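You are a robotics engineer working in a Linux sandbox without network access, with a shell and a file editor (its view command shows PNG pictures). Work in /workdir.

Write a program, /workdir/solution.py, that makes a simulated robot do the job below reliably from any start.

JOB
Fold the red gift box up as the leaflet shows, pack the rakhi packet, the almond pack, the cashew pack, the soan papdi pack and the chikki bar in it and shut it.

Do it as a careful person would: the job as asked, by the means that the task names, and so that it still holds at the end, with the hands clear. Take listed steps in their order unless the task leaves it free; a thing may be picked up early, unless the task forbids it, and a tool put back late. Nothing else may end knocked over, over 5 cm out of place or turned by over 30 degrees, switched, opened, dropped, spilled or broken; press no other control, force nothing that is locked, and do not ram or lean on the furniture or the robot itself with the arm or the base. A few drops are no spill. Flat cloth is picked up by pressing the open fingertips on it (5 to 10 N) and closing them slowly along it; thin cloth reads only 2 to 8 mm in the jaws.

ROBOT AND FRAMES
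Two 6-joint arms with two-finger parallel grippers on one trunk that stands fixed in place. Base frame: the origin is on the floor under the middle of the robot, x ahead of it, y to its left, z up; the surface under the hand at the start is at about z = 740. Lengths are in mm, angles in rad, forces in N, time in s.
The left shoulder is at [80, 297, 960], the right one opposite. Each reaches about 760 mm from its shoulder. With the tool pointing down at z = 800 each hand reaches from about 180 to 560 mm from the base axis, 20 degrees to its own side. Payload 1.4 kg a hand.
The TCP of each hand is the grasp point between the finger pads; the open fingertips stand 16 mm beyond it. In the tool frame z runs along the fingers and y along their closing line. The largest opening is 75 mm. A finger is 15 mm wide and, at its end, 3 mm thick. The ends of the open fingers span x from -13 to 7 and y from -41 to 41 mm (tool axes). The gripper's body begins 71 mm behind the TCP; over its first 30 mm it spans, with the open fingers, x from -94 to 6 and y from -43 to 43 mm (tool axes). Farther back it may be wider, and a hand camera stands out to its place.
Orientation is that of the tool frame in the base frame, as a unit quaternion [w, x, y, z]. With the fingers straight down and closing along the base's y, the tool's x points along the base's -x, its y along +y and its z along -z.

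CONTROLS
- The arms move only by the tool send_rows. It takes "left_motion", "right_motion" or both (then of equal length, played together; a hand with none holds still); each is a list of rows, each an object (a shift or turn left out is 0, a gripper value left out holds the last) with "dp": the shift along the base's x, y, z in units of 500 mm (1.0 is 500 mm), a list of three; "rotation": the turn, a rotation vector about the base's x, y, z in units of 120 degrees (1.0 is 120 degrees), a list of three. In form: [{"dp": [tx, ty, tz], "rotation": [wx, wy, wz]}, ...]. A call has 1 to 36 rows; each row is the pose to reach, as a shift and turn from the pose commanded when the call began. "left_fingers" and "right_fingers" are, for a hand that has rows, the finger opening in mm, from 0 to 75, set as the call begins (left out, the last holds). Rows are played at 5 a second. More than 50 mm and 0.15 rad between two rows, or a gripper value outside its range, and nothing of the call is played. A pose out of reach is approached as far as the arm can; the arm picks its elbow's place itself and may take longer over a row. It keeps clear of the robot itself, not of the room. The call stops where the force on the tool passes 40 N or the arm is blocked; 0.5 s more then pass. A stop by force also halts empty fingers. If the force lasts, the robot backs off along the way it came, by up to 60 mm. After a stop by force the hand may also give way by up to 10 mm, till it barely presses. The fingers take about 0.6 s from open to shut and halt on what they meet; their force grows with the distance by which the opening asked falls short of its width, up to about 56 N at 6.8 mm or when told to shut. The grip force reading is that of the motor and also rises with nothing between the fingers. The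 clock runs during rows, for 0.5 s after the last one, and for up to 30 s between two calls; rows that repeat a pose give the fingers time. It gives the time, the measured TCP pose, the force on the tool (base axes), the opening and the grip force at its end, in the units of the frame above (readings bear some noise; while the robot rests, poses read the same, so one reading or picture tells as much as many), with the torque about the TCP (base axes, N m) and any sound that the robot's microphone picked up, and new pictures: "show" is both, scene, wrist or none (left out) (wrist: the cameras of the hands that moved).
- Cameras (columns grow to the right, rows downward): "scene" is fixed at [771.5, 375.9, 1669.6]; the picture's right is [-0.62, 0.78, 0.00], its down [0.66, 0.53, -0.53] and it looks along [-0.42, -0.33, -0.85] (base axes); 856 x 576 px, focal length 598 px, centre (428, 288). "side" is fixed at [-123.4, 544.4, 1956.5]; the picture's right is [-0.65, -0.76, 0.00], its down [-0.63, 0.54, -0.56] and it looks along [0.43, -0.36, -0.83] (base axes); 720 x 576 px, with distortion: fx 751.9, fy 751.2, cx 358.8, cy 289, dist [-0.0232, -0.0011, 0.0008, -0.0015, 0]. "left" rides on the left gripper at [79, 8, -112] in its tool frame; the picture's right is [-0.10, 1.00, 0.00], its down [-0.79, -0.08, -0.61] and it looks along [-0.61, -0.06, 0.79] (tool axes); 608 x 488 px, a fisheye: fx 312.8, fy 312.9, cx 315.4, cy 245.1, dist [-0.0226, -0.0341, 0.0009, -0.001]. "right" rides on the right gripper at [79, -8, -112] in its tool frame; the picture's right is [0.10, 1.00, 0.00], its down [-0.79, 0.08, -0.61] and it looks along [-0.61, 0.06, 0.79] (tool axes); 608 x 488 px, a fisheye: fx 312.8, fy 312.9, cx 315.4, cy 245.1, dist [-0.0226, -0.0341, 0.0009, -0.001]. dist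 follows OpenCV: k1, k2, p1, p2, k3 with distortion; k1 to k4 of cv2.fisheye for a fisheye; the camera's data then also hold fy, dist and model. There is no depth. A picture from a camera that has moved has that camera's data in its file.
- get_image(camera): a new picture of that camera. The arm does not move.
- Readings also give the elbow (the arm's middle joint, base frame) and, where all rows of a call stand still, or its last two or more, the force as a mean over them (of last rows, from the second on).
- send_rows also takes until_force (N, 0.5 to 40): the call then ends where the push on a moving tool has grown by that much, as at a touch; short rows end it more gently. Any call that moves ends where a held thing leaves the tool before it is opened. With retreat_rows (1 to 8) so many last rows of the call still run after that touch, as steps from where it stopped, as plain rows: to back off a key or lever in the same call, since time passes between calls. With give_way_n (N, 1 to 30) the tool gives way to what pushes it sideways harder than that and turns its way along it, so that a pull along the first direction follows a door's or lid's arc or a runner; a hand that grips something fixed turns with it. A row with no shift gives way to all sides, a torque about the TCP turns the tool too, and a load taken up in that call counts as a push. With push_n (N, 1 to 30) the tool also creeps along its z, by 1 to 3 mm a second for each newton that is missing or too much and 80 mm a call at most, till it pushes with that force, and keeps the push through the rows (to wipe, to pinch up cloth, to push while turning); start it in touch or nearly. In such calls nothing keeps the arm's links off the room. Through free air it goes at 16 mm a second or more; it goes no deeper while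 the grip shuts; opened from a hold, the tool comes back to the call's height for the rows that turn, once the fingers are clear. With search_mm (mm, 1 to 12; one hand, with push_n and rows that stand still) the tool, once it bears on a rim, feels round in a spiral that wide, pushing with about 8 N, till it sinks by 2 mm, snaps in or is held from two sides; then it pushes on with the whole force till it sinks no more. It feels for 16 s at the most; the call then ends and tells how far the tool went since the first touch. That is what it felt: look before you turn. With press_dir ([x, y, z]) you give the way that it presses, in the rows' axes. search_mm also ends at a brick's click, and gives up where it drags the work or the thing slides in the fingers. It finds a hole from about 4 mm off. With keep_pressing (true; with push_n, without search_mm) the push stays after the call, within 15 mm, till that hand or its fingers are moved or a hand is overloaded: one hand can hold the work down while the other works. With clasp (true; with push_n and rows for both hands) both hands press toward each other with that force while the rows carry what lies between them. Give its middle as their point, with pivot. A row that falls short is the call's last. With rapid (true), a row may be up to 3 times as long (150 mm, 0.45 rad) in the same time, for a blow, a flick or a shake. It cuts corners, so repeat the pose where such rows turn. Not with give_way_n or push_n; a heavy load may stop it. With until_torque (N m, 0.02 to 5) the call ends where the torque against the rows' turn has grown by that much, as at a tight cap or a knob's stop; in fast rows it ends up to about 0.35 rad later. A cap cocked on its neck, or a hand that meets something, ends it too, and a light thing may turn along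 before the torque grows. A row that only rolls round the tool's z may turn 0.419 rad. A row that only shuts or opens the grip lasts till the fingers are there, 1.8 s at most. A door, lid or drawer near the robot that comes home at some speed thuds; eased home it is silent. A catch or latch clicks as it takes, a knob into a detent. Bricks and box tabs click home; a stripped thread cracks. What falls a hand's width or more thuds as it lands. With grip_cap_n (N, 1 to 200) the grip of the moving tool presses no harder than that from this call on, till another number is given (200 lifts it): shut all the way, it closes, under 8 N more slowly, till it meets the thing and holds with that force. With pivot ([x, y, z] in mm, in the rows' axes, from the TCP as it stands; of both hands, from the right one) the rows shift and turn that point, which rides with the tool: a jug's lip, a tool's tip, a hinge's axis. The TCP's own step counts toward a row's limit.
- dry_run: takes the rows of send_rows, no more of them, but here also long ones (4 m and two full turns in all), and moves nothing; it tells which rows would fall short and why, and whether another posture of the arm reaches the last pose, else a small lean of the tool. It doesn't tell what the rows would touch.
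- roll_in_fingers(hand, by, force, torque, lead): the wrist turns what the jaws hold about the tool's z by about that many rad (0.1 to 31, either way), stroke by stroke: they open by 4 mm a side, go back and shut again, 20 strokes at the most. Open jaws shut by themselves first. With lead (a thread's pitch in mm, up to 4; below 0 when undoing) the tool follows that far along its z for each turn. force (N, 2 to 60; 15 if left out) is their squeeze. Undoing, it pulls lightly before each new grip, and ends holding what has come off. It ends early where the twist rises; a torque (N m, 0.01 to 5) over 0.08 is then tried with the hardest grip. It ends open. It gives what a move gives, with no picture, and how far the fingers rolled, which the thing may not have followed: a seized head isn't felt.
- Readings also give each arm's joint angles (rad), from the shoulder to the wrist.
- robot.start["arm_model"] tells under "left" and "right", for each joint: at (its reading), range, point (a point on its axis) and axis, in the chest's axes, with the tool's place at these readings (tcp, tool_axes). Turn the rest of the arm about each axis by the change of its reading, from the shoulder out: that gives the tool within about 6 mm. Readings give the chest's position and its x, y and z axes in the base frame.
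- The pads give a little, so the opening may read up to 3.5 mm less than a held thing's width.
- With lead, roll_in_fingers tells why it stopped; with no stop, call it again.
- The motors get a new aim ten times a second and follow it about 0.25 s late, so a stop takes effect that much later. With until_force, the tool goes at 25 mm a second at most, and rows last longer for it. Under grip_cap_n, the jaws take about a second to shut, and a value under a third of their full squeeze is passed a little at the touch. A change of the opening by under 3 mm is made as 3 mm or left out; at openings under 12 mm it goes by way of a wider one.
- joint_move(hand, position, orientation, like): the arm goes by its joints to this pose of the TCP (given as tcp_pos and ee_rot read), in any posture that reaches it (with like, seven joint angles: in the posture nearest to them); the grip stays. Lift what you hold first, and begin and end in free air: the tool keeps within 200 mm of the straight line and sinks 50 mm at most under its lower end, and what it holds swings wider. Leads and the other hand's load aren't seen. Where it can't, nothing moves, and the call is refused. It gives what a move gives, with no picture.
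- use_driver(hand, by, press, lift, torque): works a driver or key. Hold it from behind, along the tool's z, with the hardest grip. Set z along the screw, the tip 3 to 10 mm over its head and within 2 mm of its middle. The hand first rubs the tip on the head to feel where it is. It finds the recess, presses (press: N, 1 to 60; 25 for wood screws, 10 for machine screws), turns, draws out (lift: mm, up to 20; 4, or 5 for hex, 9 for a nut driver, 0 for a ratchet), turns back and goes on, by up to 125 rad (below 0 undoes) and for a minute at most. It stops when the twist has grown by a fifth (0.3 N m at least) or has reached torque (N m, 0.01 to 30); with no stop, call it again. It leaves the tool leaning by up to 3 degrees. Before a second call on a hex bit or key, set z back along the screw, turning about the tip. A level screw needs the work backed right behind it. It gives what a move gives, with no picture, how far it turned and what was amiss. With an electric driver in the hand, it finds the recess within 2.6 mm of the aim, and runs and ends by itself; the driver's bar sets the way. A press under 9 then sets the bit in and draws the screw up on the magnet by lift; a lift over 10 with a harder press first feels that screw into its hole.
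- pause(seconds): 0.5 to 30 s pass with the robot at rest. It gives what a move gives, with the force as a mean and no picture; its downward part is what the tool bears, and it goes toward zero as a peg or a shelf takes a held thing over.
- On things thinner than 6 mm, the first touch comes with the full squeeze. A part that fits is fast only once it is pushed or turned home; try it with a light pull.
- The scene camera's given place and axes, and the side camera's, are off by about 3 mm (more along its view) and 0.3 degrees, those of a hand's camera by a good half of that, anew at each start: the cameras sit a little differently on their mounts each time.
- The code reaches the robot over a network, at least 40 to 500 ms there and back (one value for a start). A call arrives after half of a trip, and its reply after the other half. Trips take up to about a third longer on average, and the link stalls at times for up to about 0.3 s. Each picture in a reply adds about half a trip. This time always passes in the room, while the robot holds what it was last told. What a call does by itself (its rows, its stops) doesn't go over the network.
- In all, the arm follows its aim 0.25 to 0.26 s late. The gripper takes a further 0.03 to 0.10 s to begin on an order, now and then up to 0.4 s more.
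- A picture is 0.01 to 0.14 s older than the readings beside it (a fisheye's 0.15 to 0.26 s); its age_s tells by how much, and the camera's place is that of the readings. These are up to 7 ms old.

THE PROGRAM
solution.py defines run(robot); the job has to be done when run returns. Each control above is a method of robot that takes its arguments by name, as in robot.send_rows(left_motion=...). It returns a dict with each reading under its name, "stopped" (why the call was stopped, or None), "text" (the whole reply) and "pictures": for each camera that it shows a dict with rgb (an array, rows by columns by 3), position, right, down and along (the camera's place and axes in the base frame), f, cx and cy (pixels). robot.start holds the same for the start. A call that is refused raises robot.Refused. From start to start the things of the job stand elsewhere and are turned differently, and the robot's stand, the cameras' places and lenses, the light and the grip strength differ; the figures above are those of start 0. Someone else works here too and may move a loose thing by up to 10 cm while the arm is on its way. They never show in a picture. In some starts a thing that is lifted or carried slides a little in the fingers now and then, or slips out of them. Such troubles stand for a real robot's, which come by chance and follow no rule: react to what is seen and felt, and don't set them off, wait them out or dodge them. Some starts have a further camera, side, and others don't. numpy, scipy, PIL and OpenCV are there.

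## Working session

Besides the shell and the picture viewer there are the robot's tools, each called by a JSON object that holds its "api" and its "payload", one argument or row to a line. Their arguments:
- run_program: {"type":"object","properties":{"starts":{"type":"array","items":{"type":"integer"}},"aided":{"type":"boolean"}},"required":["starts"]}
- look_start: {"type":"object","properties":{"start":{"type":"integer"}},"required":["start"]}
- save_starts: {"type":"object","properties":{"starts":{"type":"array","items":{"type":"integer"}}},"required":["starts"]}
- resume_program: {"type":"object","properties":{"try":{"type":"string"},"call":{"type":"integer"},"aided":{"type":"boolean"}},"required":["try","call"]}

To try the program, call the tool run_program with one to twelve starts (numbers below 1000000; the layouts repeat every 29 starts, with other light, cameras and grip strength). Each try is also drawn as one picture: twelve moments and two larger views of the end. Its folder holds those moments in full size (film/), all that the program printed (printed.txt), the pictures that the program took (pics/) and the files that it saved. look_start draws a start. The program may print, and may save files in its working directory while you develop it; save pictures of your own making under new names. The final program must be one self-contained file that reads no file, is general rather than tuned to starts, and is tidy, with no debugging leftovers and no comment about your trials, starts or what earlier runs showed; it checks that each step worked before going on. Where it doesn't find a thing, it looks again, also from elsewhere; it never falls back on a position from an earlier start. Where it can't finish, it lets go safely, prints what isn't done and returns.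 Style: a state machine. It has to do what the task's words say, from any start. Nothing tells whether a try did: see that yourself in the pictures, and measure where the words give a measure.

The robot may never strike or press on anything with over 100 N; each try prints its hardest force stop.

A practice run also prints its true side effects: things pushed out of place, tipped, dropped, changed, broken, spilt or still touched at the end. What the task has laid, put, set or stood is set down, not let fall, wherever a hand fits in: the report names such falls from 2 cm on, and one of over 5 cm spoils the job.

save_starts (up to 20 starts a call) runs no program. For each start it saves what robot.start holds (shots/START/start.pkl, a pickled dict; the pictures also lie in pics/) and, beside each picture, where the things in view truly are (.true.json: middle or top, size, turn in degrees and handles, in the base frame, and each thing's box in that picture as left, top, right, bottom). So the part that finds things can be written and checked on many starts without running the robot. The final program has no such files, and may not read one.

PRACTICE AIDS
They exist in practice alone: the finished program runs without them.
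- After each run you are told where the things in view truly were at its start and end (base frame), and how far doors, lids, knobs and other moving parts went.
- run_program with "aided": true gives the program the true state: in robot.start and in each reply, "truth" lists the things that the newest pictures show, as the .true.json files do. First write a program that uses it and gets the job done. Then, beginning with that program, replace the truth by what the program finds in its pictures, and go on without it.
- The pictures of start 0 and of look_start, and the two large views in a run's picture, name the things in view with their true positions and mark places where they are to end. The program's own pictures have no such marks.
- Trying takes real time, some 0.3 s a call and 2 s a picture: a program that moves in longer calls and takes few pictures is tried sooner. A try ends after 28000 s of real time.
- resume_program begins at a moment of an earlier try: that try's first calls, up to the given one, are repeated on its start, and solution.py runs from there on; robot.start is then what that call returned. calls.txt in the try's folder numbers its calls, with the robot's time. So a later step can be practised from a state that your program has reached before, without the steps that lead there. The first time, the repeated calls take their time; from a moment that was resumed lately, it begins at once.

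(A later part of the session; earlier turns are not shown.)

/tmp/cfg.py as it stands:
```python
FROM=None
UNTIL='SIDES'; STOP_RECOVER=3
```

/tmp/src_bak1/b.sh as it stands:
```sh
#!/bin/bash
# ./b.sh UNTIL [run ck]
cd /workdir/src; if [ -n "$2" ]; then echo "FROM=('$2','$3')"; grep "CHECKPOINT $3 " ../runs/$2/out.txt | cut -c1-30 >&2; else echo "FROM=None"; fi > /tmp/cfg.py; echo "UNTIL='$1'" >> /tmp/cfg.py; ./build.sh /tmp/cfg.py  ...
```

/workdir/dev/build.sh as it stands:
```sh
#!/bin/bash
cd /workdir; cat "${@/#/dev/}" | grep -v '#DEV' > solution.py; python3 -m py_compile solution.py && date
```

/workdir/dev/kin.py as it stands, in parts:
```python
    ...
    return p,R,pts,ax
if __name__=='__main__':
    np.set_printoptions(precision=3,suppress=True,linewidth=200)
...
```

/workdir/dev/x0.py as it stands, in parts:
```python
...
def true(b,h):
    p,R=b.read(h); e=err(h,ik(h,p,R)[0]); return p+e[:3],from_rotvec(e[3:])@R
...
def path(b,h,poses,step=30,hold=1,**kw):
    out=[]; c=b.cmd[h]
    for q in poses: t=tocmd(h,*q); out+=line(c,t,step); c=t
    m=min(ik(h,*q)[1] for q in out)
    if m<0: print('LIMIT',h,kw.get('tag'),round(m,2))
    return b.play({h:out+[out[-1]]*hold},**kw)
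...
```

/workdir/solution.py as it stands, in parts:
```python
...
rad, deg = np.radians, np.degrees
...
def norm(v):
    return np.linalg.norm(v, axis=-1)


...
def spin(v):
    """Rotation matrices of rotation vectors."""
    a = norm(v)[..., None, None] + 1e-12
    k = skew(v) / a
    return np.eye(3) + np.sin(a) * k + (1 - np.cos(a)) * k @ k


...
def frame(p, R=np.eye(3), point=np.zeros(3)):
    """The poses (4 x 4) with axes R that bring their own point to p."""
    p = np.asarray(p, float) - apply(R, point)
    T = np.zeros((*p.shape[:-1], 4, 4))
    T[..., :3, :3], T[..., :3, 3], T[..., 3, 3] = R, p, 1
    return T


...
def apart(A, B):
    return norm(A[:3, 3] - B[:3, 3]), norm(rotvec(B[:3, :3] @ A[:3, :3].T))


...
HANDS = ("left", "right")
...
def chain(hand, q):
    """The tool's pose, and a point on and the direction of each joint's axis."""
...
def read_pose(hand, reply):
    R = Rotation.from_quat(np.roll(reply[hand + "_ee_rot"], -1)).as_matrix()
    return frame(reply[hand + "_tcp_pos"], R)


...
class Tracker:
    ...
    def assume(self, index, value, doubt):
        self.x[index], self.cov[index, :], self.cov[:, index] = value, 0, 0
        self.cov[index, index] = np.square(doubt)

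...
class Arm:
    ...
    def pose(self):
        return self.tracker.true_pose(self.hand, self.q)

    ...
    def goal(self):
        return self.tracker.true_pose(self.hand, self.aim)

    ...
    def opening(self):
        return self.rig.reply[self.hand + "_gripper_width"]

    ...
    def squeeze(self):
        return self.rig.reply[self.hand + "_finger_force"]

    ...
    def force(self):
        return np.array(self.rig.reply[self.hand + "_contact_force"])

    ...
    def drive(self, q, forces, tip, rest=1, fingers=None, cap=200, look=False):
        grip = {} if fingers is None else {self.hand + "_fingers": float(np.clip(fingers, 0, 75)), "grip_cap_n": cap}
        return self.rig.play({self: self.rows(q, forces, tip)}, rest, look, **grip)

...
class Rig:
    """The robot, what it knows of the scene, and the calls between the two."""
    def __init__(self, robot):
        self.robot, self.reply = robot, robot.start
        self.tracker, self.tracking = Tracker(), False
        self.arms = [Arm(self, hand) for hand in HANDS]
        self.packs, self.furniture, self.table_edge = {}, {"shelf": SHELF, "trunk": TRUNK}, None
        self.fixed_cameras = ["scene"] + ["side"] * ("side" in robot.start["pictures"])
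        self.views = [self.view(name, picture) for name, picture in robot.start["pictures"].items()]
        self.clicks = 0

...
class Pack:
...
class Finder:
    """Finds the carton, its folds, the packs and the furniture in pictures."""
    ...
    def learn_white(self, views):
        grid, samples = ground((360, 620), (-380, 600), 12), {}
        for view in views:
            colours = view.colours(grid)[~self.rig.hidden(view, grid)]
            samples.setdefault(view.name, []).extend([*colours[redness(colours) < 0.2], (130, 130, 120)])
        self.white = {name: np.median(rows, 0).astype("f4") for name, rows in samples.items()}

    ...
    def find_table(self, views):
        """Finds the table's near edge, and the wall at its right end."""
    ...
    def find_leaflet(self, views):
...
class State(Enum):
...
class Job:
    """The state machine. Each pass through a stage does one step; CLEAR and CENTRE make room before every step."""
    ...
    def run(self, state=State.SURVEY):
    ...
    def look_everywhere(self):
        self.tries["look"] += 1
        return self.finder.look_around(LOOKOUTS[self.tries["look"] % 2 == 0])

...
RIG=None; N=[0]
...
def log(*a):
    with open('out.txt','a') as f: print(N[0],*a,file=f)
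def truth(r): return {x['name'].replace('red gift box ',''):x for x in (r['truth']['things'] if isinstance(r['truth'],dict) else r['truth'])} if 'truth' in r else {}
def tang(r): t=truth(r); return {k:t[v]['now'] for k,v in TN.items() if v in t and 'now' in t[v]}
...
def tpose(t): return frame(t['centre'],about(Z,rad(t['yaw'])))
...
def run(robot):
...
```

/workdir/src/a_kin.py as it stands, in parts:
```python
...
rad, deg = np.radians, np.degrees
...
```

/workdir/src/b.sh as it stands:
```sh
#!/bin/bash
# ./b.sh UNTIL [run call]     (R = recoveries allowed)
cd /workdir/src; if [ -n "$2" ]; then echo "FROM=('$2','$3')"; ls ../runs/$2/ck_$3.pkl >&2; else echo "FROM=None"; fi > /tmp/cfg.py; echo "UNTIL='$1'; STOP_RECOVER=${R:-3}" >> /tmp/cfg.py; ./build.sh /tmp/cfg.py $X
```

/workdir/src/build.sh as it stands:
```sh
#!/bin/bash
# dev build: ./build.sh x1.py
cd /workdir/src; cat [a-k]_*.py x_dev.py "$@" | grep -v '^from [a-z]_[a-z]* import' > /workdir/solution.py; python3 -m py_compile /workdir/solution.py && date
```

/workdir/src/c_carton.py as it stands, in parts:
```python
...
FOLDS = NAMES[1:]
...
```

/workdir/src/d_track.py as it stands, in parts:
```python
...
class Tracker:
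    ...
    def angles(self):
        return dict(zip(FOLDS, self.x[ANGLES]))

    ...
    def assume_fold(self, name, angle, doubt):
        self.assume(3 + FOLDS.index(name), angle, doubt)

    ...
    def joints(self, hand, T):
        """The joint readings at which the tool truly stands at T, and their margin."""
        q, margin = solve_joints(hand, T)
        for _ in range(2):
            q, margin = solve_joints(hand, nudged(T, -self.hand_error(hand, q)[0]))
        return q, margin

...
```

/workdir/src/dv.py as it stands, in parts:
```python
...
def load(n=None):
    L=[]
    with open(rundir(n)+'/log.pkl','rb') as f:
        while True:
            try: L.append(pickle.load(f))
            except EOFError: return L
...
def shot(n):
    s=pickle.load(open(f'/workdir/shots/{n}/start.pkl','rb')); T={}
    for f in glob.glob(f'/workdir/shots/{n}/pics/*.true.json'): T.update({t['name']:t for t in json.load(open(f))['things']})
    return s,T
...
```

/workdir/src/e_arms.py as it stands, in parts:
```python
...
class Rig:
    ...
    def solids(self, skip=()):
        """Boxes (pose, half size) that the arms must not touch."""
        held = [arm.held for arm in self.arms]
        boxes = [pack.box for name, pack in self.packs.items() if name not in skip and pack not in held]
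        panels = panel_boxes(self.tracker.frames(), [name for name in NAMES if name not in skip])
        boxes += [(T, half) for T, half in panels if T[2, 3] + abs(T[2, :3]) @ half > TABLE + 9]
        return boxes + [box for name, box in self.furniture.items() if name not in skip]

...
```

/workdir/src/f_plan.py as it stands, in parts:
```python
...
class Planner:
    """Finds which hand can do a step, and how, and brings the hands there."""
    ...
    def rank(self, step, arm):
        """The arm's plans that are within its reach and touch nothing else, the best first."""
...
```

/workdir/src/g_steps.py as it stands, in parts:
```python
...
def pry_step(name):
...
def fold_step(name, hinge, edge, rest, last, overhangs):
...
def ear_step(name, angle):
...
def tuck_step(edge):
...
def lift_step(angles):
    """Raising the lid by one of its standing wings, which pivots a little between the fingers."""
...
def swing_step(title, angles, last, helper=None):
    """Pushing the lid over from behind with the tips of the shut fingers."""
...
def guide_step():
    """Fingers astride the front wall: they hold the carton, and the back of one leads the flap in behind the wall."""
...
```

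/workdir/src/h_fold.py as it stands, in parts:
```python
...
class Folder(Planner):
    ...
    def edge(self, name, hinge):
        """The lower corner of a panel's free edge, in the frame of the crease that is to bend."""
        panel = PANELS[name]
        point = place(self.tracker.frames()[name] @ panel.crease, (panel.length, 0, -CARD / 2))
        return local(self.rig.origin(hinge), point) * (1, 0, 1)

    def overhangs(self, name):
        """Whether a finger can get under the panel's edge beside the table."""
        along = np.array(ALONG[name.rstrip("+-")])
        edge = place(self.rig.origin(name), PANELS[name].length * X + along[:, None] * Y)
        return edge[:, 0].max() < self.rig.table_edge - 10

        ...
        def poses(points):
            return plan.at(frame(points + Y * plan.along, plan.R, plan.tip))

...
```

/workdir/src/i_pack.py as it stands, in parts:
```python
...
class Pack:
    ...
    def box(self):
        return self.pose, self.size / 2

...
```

```bash
cd /workdir/src && cat > mock.py <<'EOF'
# kinematic dry run of solution.py (perception stubbed): python3 mock.py start
import sys,os,pickle,numpy as np,time,importlib.util,json,glob
from scipy.spatial.transform import Rotation as Rot
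sp=importlib.util.spec_from_file_location('sol','/workdir/solution.py'); S=importlib.util.module_from_spec(sp); sys.modules['sol']=S; sp.loader.exec_module(S)
EDGES={8:138,0:188,**dict.fromkeys((1,3,5,6,7,12,17),238),**dict.fromkeys((2,11,20,25),288),**dict.fromkeys((4,9,10,13),338)}
class Mock:
    class Refused(Exception): pass
    def __init__(s,n):
        s.n=n; s.start=pickle.load(open(f'/workdir/shots/{n}/start.pkl','rb')); s.true={}
        for f in glob.glob(f'/workdir/shots/{n}/pics/*.true.json'): s.true.update({t['name']:t for t in json.load(open(f))['things']})
        s.r={k:v for k,v in s.start.items() if k not in('pictures','truth')}; s.T={h:S.read_pose(h,s.r) for h in S.HANDS}
    def get_image(s,camera): return {'text':''}
    def send_rows(s,**k):
        text=''
        for h in S.HANDS:
            if h+'_motion' not in k: continue
            rows=k[h+'_motion']; assert 1<=len(rows)<=36; T0=P=s.T[h]
            for r in rows:
                T=S.frame(T0[:3,3]+np.array(r['dp'])*500,S.spin(np.array(r['rotation'])*S.rad(120))@T0[:3,:3]); d,a=S.apart(P,T); assert d<=50 and a<=.15,(d,a); P=T
            s.T[h]=T; arm=S.RIG.arms[S.HANDS.index(h)]; T=S.chain(h,arm.aim)[0]
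            s.r[h+'_tcp_pos']=T[:3,3].tolist(); s.r[h+'_ee_rot']=np.roll(Rot.from_matrix(T[:3,:3]).as_quat(),1).tolist(); s.r[h+'_contact_force']=list(-arm.push)
            if arm.push[2]<-26: text='heard: click, click'
            if h+'_fingers' in k: s.r[h+'_gripper_width']=k[h+'_fingers']+(9 if k.get('grip_cap_n',200)<100 else 0); s.r[h+'_finger_force']=9*(k.get('grip_cap_n',200)<100)
            if k.get(h+'_fingers')==0:
                for p in S.RIG.packs.values():
                    if S.norm(p.pose[:3,3]-arm.goal[:3,3])<22: s.r[h+'_gripper_width']=p.size[1]
        s.r['time_s']+=len(rows)*.2+.7
        return {**s.r,'stopped':None,'text':text}
def survey(job):
    m=job.rig.robot; f=job.finder; b=m.true['red gift box']; views=job.rig.views[-4:]
    job.tracker.assume([0,1,2],[*b['centre'][:2],S.rad(b['yaw'])],[1,1,.01]); job.rig.tracking=True
    f.find_leaflet(views); f.learn_white(views); f.find_table(views)
    if m.n%29 in EDGES: job.rig.table_edge=EDGES[m.n%29]
    else: job.rig.table_edge=138+50*round((job.rig.table_edge-138)/50)
    S.log('EDGE',job.rig.table_edge)
    job.look_everywhere()
    for n in S.SIZES: job.rig.packs[n]=S.Pack(n,S.tpose(m.true[n]))
    return S.State.CLEAR
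S.Job.survey=survey
S.Rig.verify=lambda s:None; S.Rig.snap=lambda s,*a:[]
S.Finder.check_folds=lambda s,*a:True; S.Finder.check_packs=lambda s,*a:None; S.Finder.confirm=lambda s,*a:True; S.Finder.find_packs=lambda s,*a:None; S.Finder.find_carton=lambda s,*a:None
S.held=lambda *a:None; S.record=lambda *a:S.N.__setitem__(0,S.N[0]+1)
if __name__=='__main__':
    d=f'/tmp/m/{sys.argv[1]}'; os.makedirs(d,exist_ok=True); os.chdir(d); os.system('rm -f *'); t=time.time(); S.run(Mock(int(sys.argv[1]))); print('cpu',round(time.time()-t))
EOF
cat > m.sh <<'EOF'
#!/bin/bash
cd /workdir/src; python3 mock.py ${1:-12}; grep -v -e '   settle' -e '^[0-9]*   ' -e ' see ' -e ' CK ' /tmp/m/${1:-12}/out.txt | cut -c1-${W:-170} | tail -${2:-30}
EOF
rm -rf /tmp/m; ./b.sh END && ./m.sh 12 70
```

```text
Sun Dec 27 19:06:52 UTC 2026
Giving up: could not fold the ear aft-
Not done: folding the ears in, folding the front wall, locking the front wall, folding the wings and the flap, folding the back wall, shutting the lid, packing the rakhi packet, packing the almond pack, packing the cashew pack, packing the soan papdi pack, packing the chikki bar
cpu 8
0 leaflet [675.  112.2] -6.87549354156988 2.39
0 table 244.0 1.58
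0 wall -440.0 1.28
0 EDGE 238
6 t=13 PICK UP THE SOAN PAPDI PACK  left score 1.92 at [  26. -258.   20.] z [0.0, 0.0, -1.0] x [-0.9, -0.5, 0.0] 
6 t=13 SET DOWN THE SOAN PAPDI PACK  left score 0.93 at [  63. -322.   20.] z [0.0, 0.0, -1.0] x [-0.0, -1.0, 0.0] 
17 PLACED soan papdi pack [290. 370. 750.] off [0. 0. 0.] seat False None
17 t=30 SLIDE THE BLANK  left score 1.71 at [  1. -59.  19.] z [-0.13, -0.16, -0.98] x [-0.6, -0.7, 0.2] | right score 1.71 at [  1. 214.  19.] z [-0.18, 0.1, -0.98] x [-
22 predicted [408.  80.] -179.99999999991832
24 t=45 PRY UP THE INNER  left score 1.51 at [  17. -170.   18.] z [0.0, -0.05, -1.0] x [-1.0, -0.0, 0.0] 
35 t=65 PRY UP THE SIDE-  left score 0.54 at [-125.  -58.   18.] z [-0.04, -0.0, -1.0] x [0.0, -1.0, 0.0] 
46 t=86 FOLD THE SIDE-  left score 1.19 at [-128.  -62.   27.] z [-0.15, -0.5, -0.85] x [0.1, -0.9, 0.5] | right score 1.12 at [36. 61. 19.] z [-0.2, 0.07, -0.98] x [-0.9
57 t=112 PRY UP THE SIDE+  left score 0.93 at [125. -57.  18.] z [0.04, 0.0, -1.0] x [-0.0, 1.0, 0.0] 
69 t=139 FOLD THE SIDE+  left score 1.22 at [128. -62.  27.] z [0.15, -0.5, -0.85] x [-0.1, -0.9, 0.5] | right score 0.92 at [-7. 63. 20.] z [0.24, -0.09, -0.97] x [-0.9,
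80 t=170 FOLD THE EAR FORE-  left score 0.58 at [-109. -131.   26.] z [-0.09, -0.22, -0.97] x [-0.3, -0.9, 0.2] | right score 1.62 at [ 41. 169.  19.] z [-0.2, 0.07, -0.9
90 OUT OF REACH the hands cannot get there to fold the ear aft-
90 t=191 PICK UP THE SOAN PAPDI PACK  left score 1.91 at [ 118. -288.   20.] z [0.0, 0.0, -1.0] x [-0.0, -1.0, 0.0] 
90 t=191 SET DOWN THE SOAN PAPDI PACK  left score 0.94 at [  38. -448.   20.] z [0.0, 0.0, -1.0] x [-0.0, -1.0, 0.0] 
101 PLACED soan papdi pack [370. 530. 750.] off [0. 0. 0.] seat False None
101 t=207 SLIDE THE CARTON  left score 1.82 at [100.   0.  29.] z [-0.05, -0.0, -1.0] x [-0.0, 1.0, 0.0] 
108 predicted [400. 105.] -179.99999999994208
109 OUT OF REACH the hands cannot get there to fold the ear aft-
109 t=224 PICK UP THE CHIKKI BAR  right score 1.54 at [-42. 464.  20.] z [-0.14, -0.31, -0.94] x [-0.4, -0.9, 0.3] 
109 t=224 SET DOWN THE CHIKKI BAR  right score 1.71 at [-11. 475.  20.] z [-0.34, -0.0, -0.94] x [-0.9, -0.0, 0.3] 
120 PLACED chikki bar [ 410.  -370.   748.5] off [0. 0. 0.] seat False None
120 t=242 SLIDE THE CARTON  left score 1.99 at [100.   0.  29.] z [-0.05, -0.0, -1.0] x [-0.0, 1.0, 0.0] 
126 predicted [416.  60.] -179.9999999999434
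127 OUT OF REACH the hands cannot get there to fold the ear aft-
127 t=252 SLIDE THE CARTON  left score 1.99 at [100.   0.  29.] z [-0.05, 0.0, -1.0] x [0.0, 1.0, 0.0] 
133 predicted [394.  70.] -179.9999999999445
134 OUT OF REACH the hands cannot get there to fold the ear aft-
134 t=262 SLIDE THE CARTON  left score 1.99 at [100.   0.  29.] z [-0.05, 0.0, -1.0] x [0.0, 1.0, 0.0] 
140 predicted [408.  80.] -179.9999999999411
141 GIVE UP could not fold the ear aft-
147 END EARS t 281.7 {'look': 1, 'move the soan papdi pack aside': 2, 'slide the carton within reach': 5, 'pry up the inner': 1, 'pry up the side-': 1, 'fold the side-': 
```

```bash
cd /workdir/src && cat > /tmp/dbg.py <<'EOF'
import sys; sys.path.insert(0,'/workdir/src')
from mock import *
os.chdir('/tmp/m')
old=S.Planner.choose
def why(self,step):
    for arm in self.arms:
        origin=self.rig.origin(step.origin); poses=origin@step.poses
        q,margin=self.tracker.joints(arm.hand,poses); m=margin.min(1); i=m>0.02
        boxes=self.rig.solids(step.touches)+[(origin@T,h) for T,h in step.swept]
        room=arm.room(poses[i],step.opening,boxes,tips=not set(step.touches)&set(S.NAMES))
        print(step.title,arm.hand,'n',len(m),'reach',i.sum(),'best margin',round(m.max(),3),'room>2',(room.min(1)>2).sum() if i.any() else 0,'best room',room[room.min(1).argmax()] if i.any() else '', 'ranked',len(self.rank(step,arm)))
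def choose(self,step):
    r=old(self,step)
    if r is None:
        why(self,step)
        if step.helper: why(self,step.helper)
        print({k:round(S.deg(v)) for k,v in self.tracker.angles.items()})
        import pickle; sys.exit()
    return r
S.Planner.choose=choose
S.run(Mock(int(sys.argv[1])))
EOF
python3 /tmp/dbg.py 12; grep -h -i -e 'FOLD THE EAR' ../runs/0{28,29,30,31}*/out.txt | cut -c1-260; grep -h -A1 'FOLD THE EAR' ../runs/0{28,29,30,31}*/out.txt | grep -v FOLD | head; grep -h ' down ' ../runs/0{28,29,30,31}*/out.txt | grep -e aft -e fore | cut -c1-200 | head
```

```text
fold the ear aft- left n 54 reach 0 best margin -0.826 room>2 0 best room  ranked 0
fold the ear aft- right n 54 reach 0 best margin -0.034 room>2 0 best room  ranked 0
hold the card down left n 432 reach 268 best margin 1.13 room>2 169 best room [14. 14.] ranked 169
hold the card down right n 432 reach 42 best margin 0.832 room>2 31 best room [14. 14.] ranked 31
{'front': 0, 'top': 4, 'inner': 7, 'back': 0, 'lid': 0, 'flap': 0, 'side+': 93, 'fore+': -33, 'aft+': -33, 'wing+': 0, 'side-': 89, 'fore-': 87, 'aft-': -33, 'wing-': 0}
112 t=251 FOLD THE EAR AFT+  right score 0.77 at [119. 120.  29.] z [0.08, 0.49, -0.87] x [-0.2, 0.9, 0.5] | left score 1.57 at [  41. -109.   19.] z [-0.08, -0.19, -0.98] x [-0.4, -0.9, 0.2] gap 51
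116 see right 0.8 145 [ 0.9 -1.4] 0.4 
118   down [117.9 112.7  14.7] aim [116.7 112.1  15.2] w 74.9 g 0.2 F [ 0. -0.  2.] side+=80 aft+=-39 [394.0, 34.0] -172.0
156   down [-43.1  -2.   43.9] aim [-43.   -0.   44.3] w 46.2 g 0.4 F [-1. -2.  4.] front=90 top=78 inner=27 side+=89 fore+=90 fore-=95 [393.0, 34.0] -172.0
157   down [-40.1  -2.   36. ] aim [-39.4  -0.   36.1] w 42.2 g 0.3 F [1. 1. 3.] front=90 top=91 inner=26 side+=89 fore+=91 fore-=93 [393.0, 34.0] -172.0
158   down [-34.6  -1.6  32.5] aim [-33.7   0.   29.1] w 35.3 g 2.4 F [4. 2. 7.] front=89 top=97 inner=29 side+=90 fore+=90 fore-=90 [393.0, 34.0] -172.0
159   down [-26.9  -2.7  31.5] aim [-26.2  -0.   23.7] w 28.1 g 7.6 F [0. 1. 7.] front=89 top=97 inner=39 side+=90 fore+=90 fore-=90 [393.0, 34.0] -172.0
160   down [-19.2  -2.9  31.7] aim [-17.5  -0.   20.3] w 20.1 g 8.5 F [-1. -2.  6.] front=89 top=97 inner=54 side+=90 fore+=90 fore-=90 [393.0, 34.0] -172.0
161   down [-11.9  -3.5  31.3] aim [-8.2 -0.  19.1] w 16.2 g 20.5 F [-0.  0.  5.] front=89 top=96 inner=63 side+=90 fore+=90 fore-=90 [393.0, 34.0] -172.0
155   down [-43.5  -1.3  39.5] aim [-50.5  -0.   40.8] w 53.8 g 0.0 F [3. 1. 3.] front=90 top=87 inner=24 side+=89 fore+=90 fore-=94 [393.0, 34.0] -172.0
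156   down [-43.5  -1.4  30.4] aim [-45.2  -0.   28.6] w 49.8 g 0.2 F [3. 2. 4.] front=90 top=97 inner=24 side+=90 fore+=90 fore-=93 [393.0, 34.0] -172.0
157   down [-39.3  -1.4  26.3] aim [-36.5   0.   18.5] w 38.9 g 0.7 F [2. 1. 5.] front=90 top=98 inner=31 side+=90 fore+=90 fore-=92 [393.0, 34.0] -172.0
```

```bash
cd /workdir/src && grep -i -e 'THE EAR' ../runs/0[23]*/out.txt | cut -c8-230; cat t5.py t6.py t7.py | cut -c1-260
```

```text
/026_start12/out.txt:82 t=178 FOLD THE EAR FORE-  left score 1.36 at [-105. -136.   31.] z [-0.21, -0.2, -0.96] x [-0.2, -1.0, 0.2] | right score 1.60 at [ 41. 171.  19.] z [-0.14, -0.16, -0.98] x [-0.6, -0.7, 0.2] gap 51
/026_start12/out.txt:92 t=205 FOLD THE EAR AFT-  right score 1.23 at [-97. 129.  29.] z [-0.22, 0.44, -0.87] x [-0.0, 0.9, 0.5] | left score 1.60 at [  39. -111.   20.] z [0.1, 0.24, -0.97] x [-0.4, -0.9, -0.3] gap 48
/026_start12/out.txt:103 t=230 FOLD THE EAR FORE+  left score 1.05 at [ 103. -106.   31.] z [0.12, -0.27, -0.96] x [-0.2, -0.9, 0.2] | right score 1.59 at [ 41. 169.  19.] z [-0.18, 0.11, -0.98] x [-0.8, 0.5, 0.2] gap 84
/026_start12/out.txt:112 t=251 FOLD THE EAR AFT+  right score 1.51 at [103. 106.  31.] z [0.03, 0.29, -0.96] x [-0.5, 0.8, 0.2] | left score 1.55 at [   1. -109.   19.] z [-0.08, -0.19, -0.98] x [-0.4, -0.9, 0.2] gap 50
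/027_start12/out.txt:112 TROUBLE the hands cannot get there to fold the ear aft+
/028_start12/out.txt:112 t=251 FOLD THE EAR AFT+  right score 0.77 at [119. 120.  29.] z [0.08, 0.49, -0.87] x [-0.2, 0.9, 0.5] | left score 1.57 at [  41. -109.   19.] z [-0.08, -0.19, -0.98] x [-0.4, -0.9, 0.2] gap 51
from mock import *
import os
globals().update({k:v for k,v in vars(S).items() if not k.startswith('__')})
os.chdir('/tmp/m')
rig=S.begin(Mock(12)); f=Folder(rig); t=rig.tracker; rig.packs={}; rig.table_edge=235
def state(**a):
    for n in FOLDS: t.assume_fold(n,rad(a.get(n,0)),0.01)
base={n:90 for n in('front','top','inner','side+','side-','fore+','fore-','aft+','aft-')}
def mk(n):
    return lambda: fold_step(n,n,f.edge(n,n),t.angles[n],rad(171))
W={'wing-':97,'wing+':97}; WF={**W,'flap':97}
tests=[('pryw-',{},lambda:pry_step('wing-')),('wing-',{'wing-':12},mk('wing-')),('pryw+',{'wing-':97},lambda:pry_step('wing+')),('wing+',{'wing-':97,'wing+':12},mk('wing+')),('pryfl',W,lambda:pry_step('flap')),('flap',{**W,'flap':12},mk('flap')),
('lift',WF,lambda:lift_step(t.angles)),('shut',{**WF,'back':26,'lid':15},lambda:swing_step('',t.angles,rad(180),guide_step()))]
print('        ',*[f'{n:>11s}' for n,_,_ in tests])
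for x in (380,410):
  for y in (20,80,140,200,260):
    row=[]
    for n,a,m in tests[6:]:
        t.assume([0,1,2],[x,y,np.pi],[1,1,.01]); state(**{**base,**a}); p=f.choose(m())
        row.append('-' if p is None else f"{p[0].arm.hand[0]}{p[0].score:.1f}"+(f"/{p[1].score:.1f}" if p[1] else ''))
    print(x,f'{y:4d}',*[f'{r:>11s}' for r in row],flush=True)
from mock import *
import os
globals().update({k:v for k,v in vars(S).items() if not k.startswith('__')})
os.chdir('/tmp/m')
rig=S.begin(Mock(12)); f=Folder(rig); t=rig.tracker; rig.packs={}; rig.table_edge=235
def state(**a):
    for n in FOLDS: t.assume_fold(n,rad(a.get(n,0)),0.01)
base={n:90 for n in('front','top','inner','side+','side-','fore+','fore-','aft+','aft-')}
def mk(n):
    return lambda: fold_step(n,n,f.edge(n,n),t.angles[n],rad(171))
W={'wing-':97,'wing+':97}; WF={**W,'flap':97}
tests=[('pryw-',{},lambda:pry_step('wing-')),('wing-',{'wing-':12},mk('wing-')),('pryw+',{'wing-':97},lambda:pry_step('wing+')),('wing+',{'wing-':97,'wing+':12},mk('wing+')),('pryfl',W,lambda:pry_step('flap')),('flap',{**W,'flap':12},mk('flap')),
('lift',WF,lambda:lift_step(t.angles)),('raise',{**WF,'back':18,'lid':10},lambda:swing_step('',t.angles,rad(125))),('shut',{**WF,'back':41,'lid':24},lambda:swing_step('',t.angles,rad(180),guide_step()))]
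for n,a,m in tests[6:7]:
  for x,y in((400,20),(400,100)):
    t.assume([0,1,2],[x,y,np.pi],[1,1,.01]); state(**{**base,**a}); s=m()
    for st in (s,s.helper):
      for arm in rig.arms:
        origin=rig.origin(st.crease); poses=origin@st.poses; q,margin=t.joints(arm.hand,poses); ok=margin.min(1)>.02
        swept=[(origin@T,h) for T,h in st.swept]
        room=arm.room(poses[ok],st.opening,st.touches,not st.touches,swept) if ok.any() else np.zeros((1,1))
        print(margin[margin.min(1).argmax()]*100,poses[margin.min(1).argmax()][[1,-1],:3,2]*10); print(n,x,y,st.title,arm.hand,len(poses),ok.sum(),'best room',room[room.min(1).argmax()],len(f.rank(st,arm)))
from mock import *
import os
globals().update({k:v for k,v in vars(S).items() if not k.startswith('__')})
os.chdir('/tmp/m')
for n in range(29):
    rig=S.begin(Mock(n)); f=Folder(rig); t=rig.tracker; rig.packs={}; x0=t.x[:3].copy()
    def state(**a):
        for n in FOLDS: t.assume_fold(n,rad(a.get(n,0)),0.01)
    def sc(step):
        p=f.choose(step); return '-' if p is None else f"{p[0].arm.hand[0]}{p[0].score:.1f}"+(f"/{p[1].score:.1f}" if p[1] else '')
    row=[]
    for s in('side+','side-'):
        state(); row.append(sc(pry_step(s))); state(**{s:12}); row.append(sc(fold_step(s,s,f.edge(s,s),rad(12),rad(163)))); state(**{s:86})
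        row.append(sc(drag_step(t.angles,np.linalg.inv(t.box)@frame([400,np.clip(x0[1],0,80) if n!=20 else -60,TABLE],about(Z,np.pi*(n!=20))))))
    print(f'{n:2d} {x0[0]:4.0f} {x0[1]:4.0f} {deg(x0[2])%360:4.0f}',*[f'{r:>10s}' for r in row],flush=True)
```

```bash
cd /workdir/src && cat > st.py <<'EOF'
# planning study helpers
from mock import *
globals().update({k:v for k,v in vars(S).items() if not k.startswith('__')})
os.makedirs('/tmp/m',exist_ok=True); os.chdir('/tmp/m')
job=S.Job(Mock(12)); S.RIG=rig=job.rig; f=job.folder; t=rig.tracker; rig.table_edge=238
def state(x,y,yaw=180,**a):
    t.assume([0,1,2],[x,y,rad(yaw)],[1,1,.01])
    for n in FOLDS: t.assume_fold(n,rad(a.get(n,0)),0.01)
def sc(step):
    p=f.choose(step); return '-' if p is None else f"{p[0].arm.hand[0]}{p[0].score:.1f}"+(f"/{p[1].score:.1f}" if p[1] else '')
EOF
cat > /tmp/s1.py <<'EOF'
import sys; sys.path.insert(0,'/workdir/src')
from st import *
A={'top':4,'inner':7,'side+':90,'side-':89,'fore+':-33,'aft+':-33,'fore-':87,'aft-':-33}
state(408,80,**A)
s=ear_step('aft-',rad(-33)); arm=rig.arms[1]
q,m=t.joints('right',t.box@s.poses)
for i in np.argsort(-m.min(1))[:6]: print(deg(np.hstack(s.ways[i].style)),m[i]*100,q[i,m[i].argmin()]*10)
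for x in (380,395,410):
  for y in (20,50,80):
    row=[]
    for n in('fore-','aft-','fore+','aft+'):
      for a in(-15,-33,-42):
        state(x,y,**{**A,n:a}); p=[f.rank(ear_step(n,rad(a)),arm) for arm in rig.arms]; p=sum(p,[]); row.append(f'{max(k.score for k in p):4.1f}' if p else '   -')
      row.append('|')
    print(x,y,*row)
EOF
python3 /tmp/s1.py; grep -h -e ' CK ' -e 'see.*aft' ../runs/026*/out.txt | head -20 | cut -c1-200;  grep -h -A4 'THE EAR' ../runs/026*/out.txt | grep down | cut -c1-200
```

```text
[ 0.  0. 10. 28.] [17.1 17.1 18.1 13.7  6.3 -1.8 -3.4  6.3] [ 4.6 10.4 -2.7  7.2  5.1 20.9]
[-18.   0.   1.  28.] [ 6.2 10.5 49.1 36.2 21.6  4.4 -4.6 21.6] [ 4.8  9.5 -0.6  4.5  4.4 21. ]
[ 0.  0.  1. 28.] [15.9 15.9 16.8 12.3  4.8 -3.1 -4.6  4.8] [ 4.8  9.5 -0.6  4.5  4.4 21. ]
[ 0.  0. 10. 14.] [-5.7  2.2 13.6  9.3  2.7 -4.  -5.   2.7] [  3.5  12.9 -11.4  15.    2.9  19.3]
[ 0.  0.  1. 14.] [11.4 11.4 11.6  6.9  0.1 -6.6 -7.5  0.1] [ 5.5  9.8 -2.5  7.3  2.2 21.3]
[-18.   0.   1.  14.] [ 4.2 11.8 41.1 28.7 15.3  0.2 -7.5 15.3] [ 5.5  9.8 -2.5  7.3  2.2 21.3]
380 20  0.8  0.5  0.1 |  0.4  0.2 -0.3 |  1.0  0.4  0.1 |  0.7  0.0 -0.7 |
380 50  1.1  0.6  0.4 |    -    -    - |  1.4  1.0  0.7 | -0.3    -    - |
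380 80  1.1  0.8  0.6 |    -    -    - |  1.4  1.1  0.8 |    -    -    - |
395 20  0.7  0.3  0.1 |  0.5 -0.0 -0.2 |  1.1  0.5  0.2 |  0.8  0.2 -0.2 |
395 50  0.9  0.6  0.4 |  0.1 -0.4 -0.6 |  1.4  1.1  0.8 |  0.3    -    - |
395 80  1.1  0.7  0.4 |    -    -    - |  1.4  1.1  0.9 |  0.2    -    - |
410 20  0.7  0.2 -0.1 |  0.3 -0.0 -0.2 |  1.2  0.6  0.3 |  0.8  0.3 -0.0 |
410 50  0.9  0.4  0.1 | -0.1 -0.4 -0.5 |  1.4  1.1  0.9 |  0.4    -    - |
410 80  1.0  0.6  0.3 |    -    -    - |  1.4  1.1  0.9 |  0.4 -0.1 -0.4 |
96 see right 0.8 181 [ 0.8 -0.9] 0.4 aft-=-25/-19
122 see right 0.59 160 [-0.  -3.3] 0.1 side+=76/88 aft+=87/5
52 see left 0.76 114 [3.1 1.5] 0.9 side-=93/81 fore-=-33/-8 aft-=-20/-10
```

```bash
cd /workdir/src && cat > /tmp/s2.py <<'EOF'
import sys; sys.path.insert(0,'/workdir/src')
from st import *
rig.table_edge=edge=int(sys.argv[1])
I={'top':5,'inner':8}; SD={**I,'side+':88,'side-':88,'fore+':-35,'aft+':-35,'fore-':-35,'aft-':-35}
E={**I,**{n:89 for n in('side+','side-','fore+','fore-','aft+','aft-')}}; B={**E,'front':90,'top':90,'inner':90}
W={**B,'wing-':97,'wing+':97}; WF={**W,'flap':80}
def mk(n,h=None,last=171):
    h=h or n
    return lambda: fold_step(n,h,f.edge(n,h),t.angles[h],rad(last),f.overhangs(n))
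def pr(n): return lambda: pry_step(n)
def ear(n): return lambda: ear_step(n,t.angles[n])
tests=[('pI',{},pr('inner')),('pS-',I,pr('side-')),('S-',{**I,'side-':12},mk('side-',last=163)),('pS+',{**SD,'side+':0,'fore+':0,'aft+':0},pr('side+')),('S+',{**SD,'side+':12,'fore+':0,'aft+':0},mk('side+',last=163)),
*[(n,SD,ear(n)) for n in('fore-','aft-','fore+','aft+')],('front',E,mk('inner','front',80)),('tuck',{**E,'front':42},lambda:tuck_step(f.edge('inner','front'))),('click',B,click_step),
('pW-',B,pr('wing-')),('W-',{**B,'wing-':12},mk('wing-')),('pW+',{**B,'wing-':97},pr('wing+')),('W+',{**W,'wing+':12},mk('wing+')),('pF',W,pr('flap')),('F',{**W,'flap':12},mk('flap',last=142)),
('lift',WF,lambda:lift_step(t.angles)),('shut',{**WF,'back':16,'lid':3},lambda:swing_step('',t.angles,rad(180),guide_step()))]
print('            ',*[f'{n:>5s}' for n,_,_ in tests])
for x,y,yaw in eval(sys.argv[2]):
    row=[]
    for n,a,m in tests:
        state(x,y,yaw,**a)
        if n[0]=='p' and f.overhangs({'I':'inner','S':'side','W':'wing','F':'flap'}[n[1]]+n[2:]): row.append('o'); continue
        p=f.choose(m()); row.append('-' if p is None else f"{p[0].arm.hand[0]}{p[0].score:.1f}".replace('0.','.'))
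    print(f'{x:3d} {y:4d} {yaw:3d}',*[f'{r:>5s}' for r in row],flush=True)
EOF
time (python3 /tmp/s2.py 238 "product((408,),(20,50,80,110),(180,188,196))" > /tmp/o1 & python3 /tmp/s2.py 338 "product((405,),(20,50,80),(180,188,196))" > /tmp/o2; wait); cat /tmp/o1 /tmp/o2; grep -h -e 'SLIDE THE' -e dragged ../runs/0[23]*/out.txt | cut -c1-200 | head
```

```text
                pI   pS-    S-   pS+    S+ fore-  aft- fore+  aft+ front  tuck click   pW-    W-   pW+    W+    pF     F  lift  shut
408   20 180  l1.5  l-.3   l.7   l.6  l1.3   l.2  r-.0   l.6   r.2  l1.8  l1.9  l1.3  r1.0  r1.4  r1.5  r1.6  r1.5  r1.9  r1.3  r1.9
408   20 188  l1.3  l-.8  l1.0   l.9  l1.3  l-.6  r-.3     -  r1.0  l1.8  l1.9  l1.4  r-.0   r.3   r.9  r1.7  r1.4  r1.9  r1.4  r1.7
408   20 196  l1.1  l-.0  l1.3  l1.2  r1.3     -     -     -  r1.1  l1.8  l1.9  l1.4     -     - r-1.6  r1.6  r1.3  r1.9  r1.5  r1.5
408   50 180  l1.5   l.2   l.8   l.9  l1.3   l.3  r-.4  l1.0     -  l1.8  l1.9  l1.4  r1.0  r1.5  r1.4  r1.6  r1.5  r1.9  r1.0  r1.9
408   50 188  l1.5  l-.3  l1.2  l1.1  l1.3   l.4  r-.4  l-.2   r.8  l1.8  l1.9  l1.4 r-2.1  r-.0   r.8  r1.7  r1.5  r1.9  r1.2  r1.7
408   50 196  l1.5   l.1  l1.3  l1.3  r1.1     -     -     -  r1.1  l1.8  l1.9  l1.4     -     -     -  r1.6  r1.3  r1.9  r1.3  r1.7
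408   80 180  l1.5   l.5   l.8  l1.0  r1.3   l.6     -  l1.1     -  l1.8  l1.9  l1.4   r.9  r1.3  r1.3  r1.6  r1.5  r1.9     -  r1.9
408   80 188  l1.6   l.0  l1.3  l1.3  r1.3   l.6  r-.7   l.6   r.3  l1.8  l1.9  l1.4     -  r-.1   r.7  r1.6  r1.5  r1.9   r.8  r1.9
408   80 196  l1.6   l.5  l1.3  l1.4  r1.3  l-.6     - l-2.1  r1.1  l1.8  l1.9  l1.4     -     -     -  r1.7  r1.3  r1.9  r1.0  r1.7
408  110 180  l1.5   l.6  l1.1  l1.2  l1.4   l.7     -  l1.3     -  l1.8  l1.9  l1.5   r.9  r1.3  r1.2  r1.3  r1.5  r1.9     -  r1.9
408  110 188  l1.6   l.4  l1.3  l1.4  r1.3   l.7     -  l1.0  r-.0  l1.8  l2.0  l1.5     -  r-.4   r.6  r1.6  r1.4  r1.9     -  r1.9
408  110 196  l1.6   l.8  l1.3  l1.4  r1.3   l.7     - l-1.0   r.8  l1.8  l1.9  l1.5     -     -     -  r1.7  r1.3  r1.9     -  r1.7
                pI   pS-    S-   pS+    S+ fore-  aft- fore+  aft+ front  tuck click   pW-    W-   pW+    W+    pF     F  lift  shut
405   20 180  l1.5  l-.1   l.8     o  l1.3   l.3  r-.1   l.5   r.2  l1.8  l1.9  l1.4  r1.1  r1.5     o  r1.6  r1.5  r1.9  r1.3  r1.9
405   20 188  l1.3  l-.7  l1.1     o  l1.3  l-.7  r-.1     -   r.9  l1.8  l1.9  l1.4   r.1   r.4     o  r1.7  r1.5  r1.9  r1.4  r1.7
405   20 196   l.8   l.0  l1.3     o  r1.3     -     -     -  r1.1  l1.8  l1.9  l1.4     -     -     -  r1.6  r1.4  r1.9  r1.6  r1.5
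405   50 180  l1.5   l.2   l.9     o  l1.3   l.4  r-.4  l1.0     -  l1.8  l1.9  l1.4  r1.1  r1.6     o  r1.6  r1.5  r1.9  r1.0  r1.9
405   50 188  l1.6  l-.2  l1.3     o  l1.3   l.4  r-.3  l-.2   r.8  l1.8  l1.9  l1.4  r-.8   r.1     o  r1.7  r1.5  r1.9  r1.2  r1.8
405   50 196  l1.2   l.2  l1.3     o  r1.1     -     -     -  r1.1  l1.8  l1.9  l1.4     -     -     -  r1.6  r1.4  r1.9  r1.3  r1.7
405   80 180  l1.5   l.5   l.9     o  r1.3   l.6     -  l1.1     -  l1.8  l1.9  l1.4   r.9  r1.6     o  r1.6  r1.5  r1.9     -  r1.9
405   80 188  l1.6   l.1  l1.3     o  r1.3   l.7  r-.6   l.6   r.3  l1.8  l1.9  l1.4 r-2.1   r.0     o  r1.6  r1.5  r1.9   r.9  r1.9
405   80 196  l1.5   l.6  l1.3     o  r1.3  l-.4     -     -  r1.1  l1.8  l1.9  l1.4     -     -     -  r1.7  r1.4  r1.9  r1.0  r1.7
0 t=0 SLIDE THE CARTON  left score 1.39 at [-2. 33. 19.] z [0.09, -0.11, -0.99] x [-0.6, 0.8, -0.1] 
3   dragged [17.8 69.5  5.8] aim [19.1 73.6  3.4] w 74.6 g 0.0 F [-3. -7. 13.]  [396.0, 39.0] -170.0
6 t=11 SLIDE THE CARTON  left score 1.46 at [-2. 33. 19.] z [0.09, -0.11, -0.99] x [-0.6, 0.8, -0.1] 
9   dragged [ 5.4 45.2  0.4] aim [ 2.7 51.6  3.4] w 74.9 g 0.0 F [-1. -5. 12.]  [396.0, 34.0] -171.0
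12 t=20 SLIDE THE CARTON  left score 1.46 at [-2. 33. 19.] z [0.09, -0.11, -0.99] x [-0.6, 0.8, -0.1] 
15   dragged [ 4.3 38.2  0.3] aim [ 1.3 46.   3.4] w 74.9 g 0.0 F [-1. -4. 10.]  [396.0, 33.0] -171.0
0 t=0 SLIDE THE CARTON  right score 1.40 at [-3. 32. 19.] z [0.11, -0.08, -0.99] x [-0.8, 0.6, -0.1] 
3   dragged [-4.6 73.9  3.8] aim [-5.4 75.8  3.4] w 74.5 g 0.2 F [-2. -7. 12.]  [404.0, 32.0] 175.0
6 t=10 SLIDE THE CARTON  right score 1.49 at [-3. 32. 19.] z [0.11, -0.08, -0.99] x [-0.8, 0.6, -0.1] 
9   dragged [-2.3 37.8  2. ] aim [-4.4 42.5  3.4] w 74.5 g 0.1 F [-1. -7. 10.]  [404.0, 31.0] 175.0
real	1m12.278s
user	1m31.855s
sys	0m30.418s
```

```bash
cd /workdir/src && sed -i 's/^print(.            .,/tests=[x for x in tests if x[0] not in("pI","front","tuck","click","W+","pF","F","shut","S+")]\n&/' /tmp/s2.py && (python3 /tmp/s2.py 238 "product((408,),(-10,5,20,35),(177,180,183,186))" > /tmp/o1 & python3 /tmp/s2.py 188 "product((385,395),(-10,5,20,35),(180,184))" > /tmp/o2; wait); cat /tmp/o1 /tmp/o2
```

```text
               pS-    S-   pS+ fore-  aft- fore+  aft+   pW-    W-   pW+  lift
408  -10 177  r-.3   r.6   r.6  l-.2   r.1   l.5   r.3  r1.1  r1.7  r1.6  r1.4
408  -10 180  r-.4   r.6   r.5   l.0   r.2  l-.2   r.7  r1.0  r1.4  r1.5  r1.5
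408  -10 183 r-1.2   l.3   l.5  l-.2  r-.1  l-.7   r.8  r1.0   r.8  r1.3  r1.5
408  -10 186 l-1.3   l.4   l.5     -   r.1     -  r1.1   r.5   r.6  r1.1  r1.6
408    5 177 l-1.2   r.4   r.5  l-.1  r-.1   l.7   r.0  r1.1  r1.7  r1.7  r1.3
408    5 180 l-1.1   l.6   l.5   l.1   r.1   l.3   r.5  r1.0  r1.4  r1.5  r1.4
408    5 183  l-.4   l.5   l.6  l-.0  r-.1  l-.4   r.8  r1.0   r.8  r1.3  r1.4
408    5 186 l-1.1   l.5   l.7  l-.7  r-.1 l-1.1   r.9   r.5   r.6  r1.1  r1.5
408   20 177 l-1.0   r.3   l.5  l-.0  r-.4  l1.0     -  r1.1  r1.7  r1.7  r1.2
408   20 180  l-.3   l.7   l.6   l.2  r-.0   l.6   r.2  r1.0  r1.4  r1.5  r1.3
408   20 183  l-.3   l.7   l.7   l.1  r-.1   l.1   r.6   r.9   r.8  r1.3  r1.3
408   20 186 l-1.0   l.7   l.8   l.2  r-.2  l-.5   r.8   r.4   r.6  r1.1  r1.4
408   35 177  l-.3   l.2   l.7   l.1     -  l1.1     -  r1.1  r1.6  r1.7  r1.1
408   35 180  l-.0   l.7   l.7   l.3  r-.2   l.8  r-.1  r1.0  r1.5  r1.5  r1.2
408   35 183  l-.1   l.8   l.8   l.2  r-.2   l.4   r.4   r.9   r.8  r1.2  r1.2
408   35 186  l-.3   l.8   l.9   l.4  r-.3  l-.2   r.8   r.3   r.5  r1.0  r1.3
               pS-    S-   pS+ fore-  aft- fore+  aft+   pW-    W-   pW+  lift
385  -10 180  r-.2   r.7   r.9   l.2   r.3  l-.4   r.6  r1.1  r1.7  r1.7  r1.6
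385  -10 184   r.1  l1.0   r.8  l-.7   r.4     -   r.8  r1.1  r1.4  r1.6  r1.6
385    5 180  l-.2   l.7   l.8   l.2   r.2   l.1   r.3  r1.1  r1.7  r1.7  r1.5
385    5 184  r-.2  l1.2   l.7   l.2   r.3 l-1.0   r.8  r1.1  r1.4  r1.5  r1.6
385   20 180  l-.1   l.9  l1.0   l.3  r-.1   l.4   r.0  r1.1  r1.7  r1.7  r1.4
385   20 184  l-.3  l1.3  l1.1   l.3   r.2  l-.7   r.6  r1.0  r1.4  r1.5  r1.5
385   35 180   l.0  l1.0  l1.1   l.4  r-.4   l.7     -  r1.1  r1.7  r1.7  r1.3
385   35 184  l-.0  l1.3  l1.2   l.4   r.0  l-.2   r.3  r1.0  r1.4  r1.5  r1.3
395  -10 180  r-.2   r.8   r.8   l.0   r.2  l-.3   r.7  r1.1  r1.7  r1.6  r1.5
395  -10 184  r-.3   l.6   r.6  l-.7   r.3     -   r.8  r1.0  r1.1  r1.4  r1.6
395    5 180  l-.2   l.7   l.7   l.1   r.0   l.2   r.4  r1.1  r1.6  r1.6  r1.4
395    5 184  l-.9   l.8   l.8   l.2   r.2  l-.6   r.8  r1.0  r1.1  r1.4  r1.5
395   20 180  l-.1   l.9   l.8   l.3  r-.1   l.5   r.1  r1.1  r1.6  r1.7  r1.3
395   20 184  l-.4   l.9  l1.0   l.3   r.1  l-.3   r.7  r1.0  r1.0  r1.4  r1.4
395   35 180   l.1  l1.1  l1.0   l.4  r-.2   l.7  r-.6  r1.1  r1.6  r1.6  r1.2
395   35 184  l-.2  l1.1  l1.1   l.5  r-.0   l.2   r.4  r1.0  r1.0  r1.4  r1.3
```

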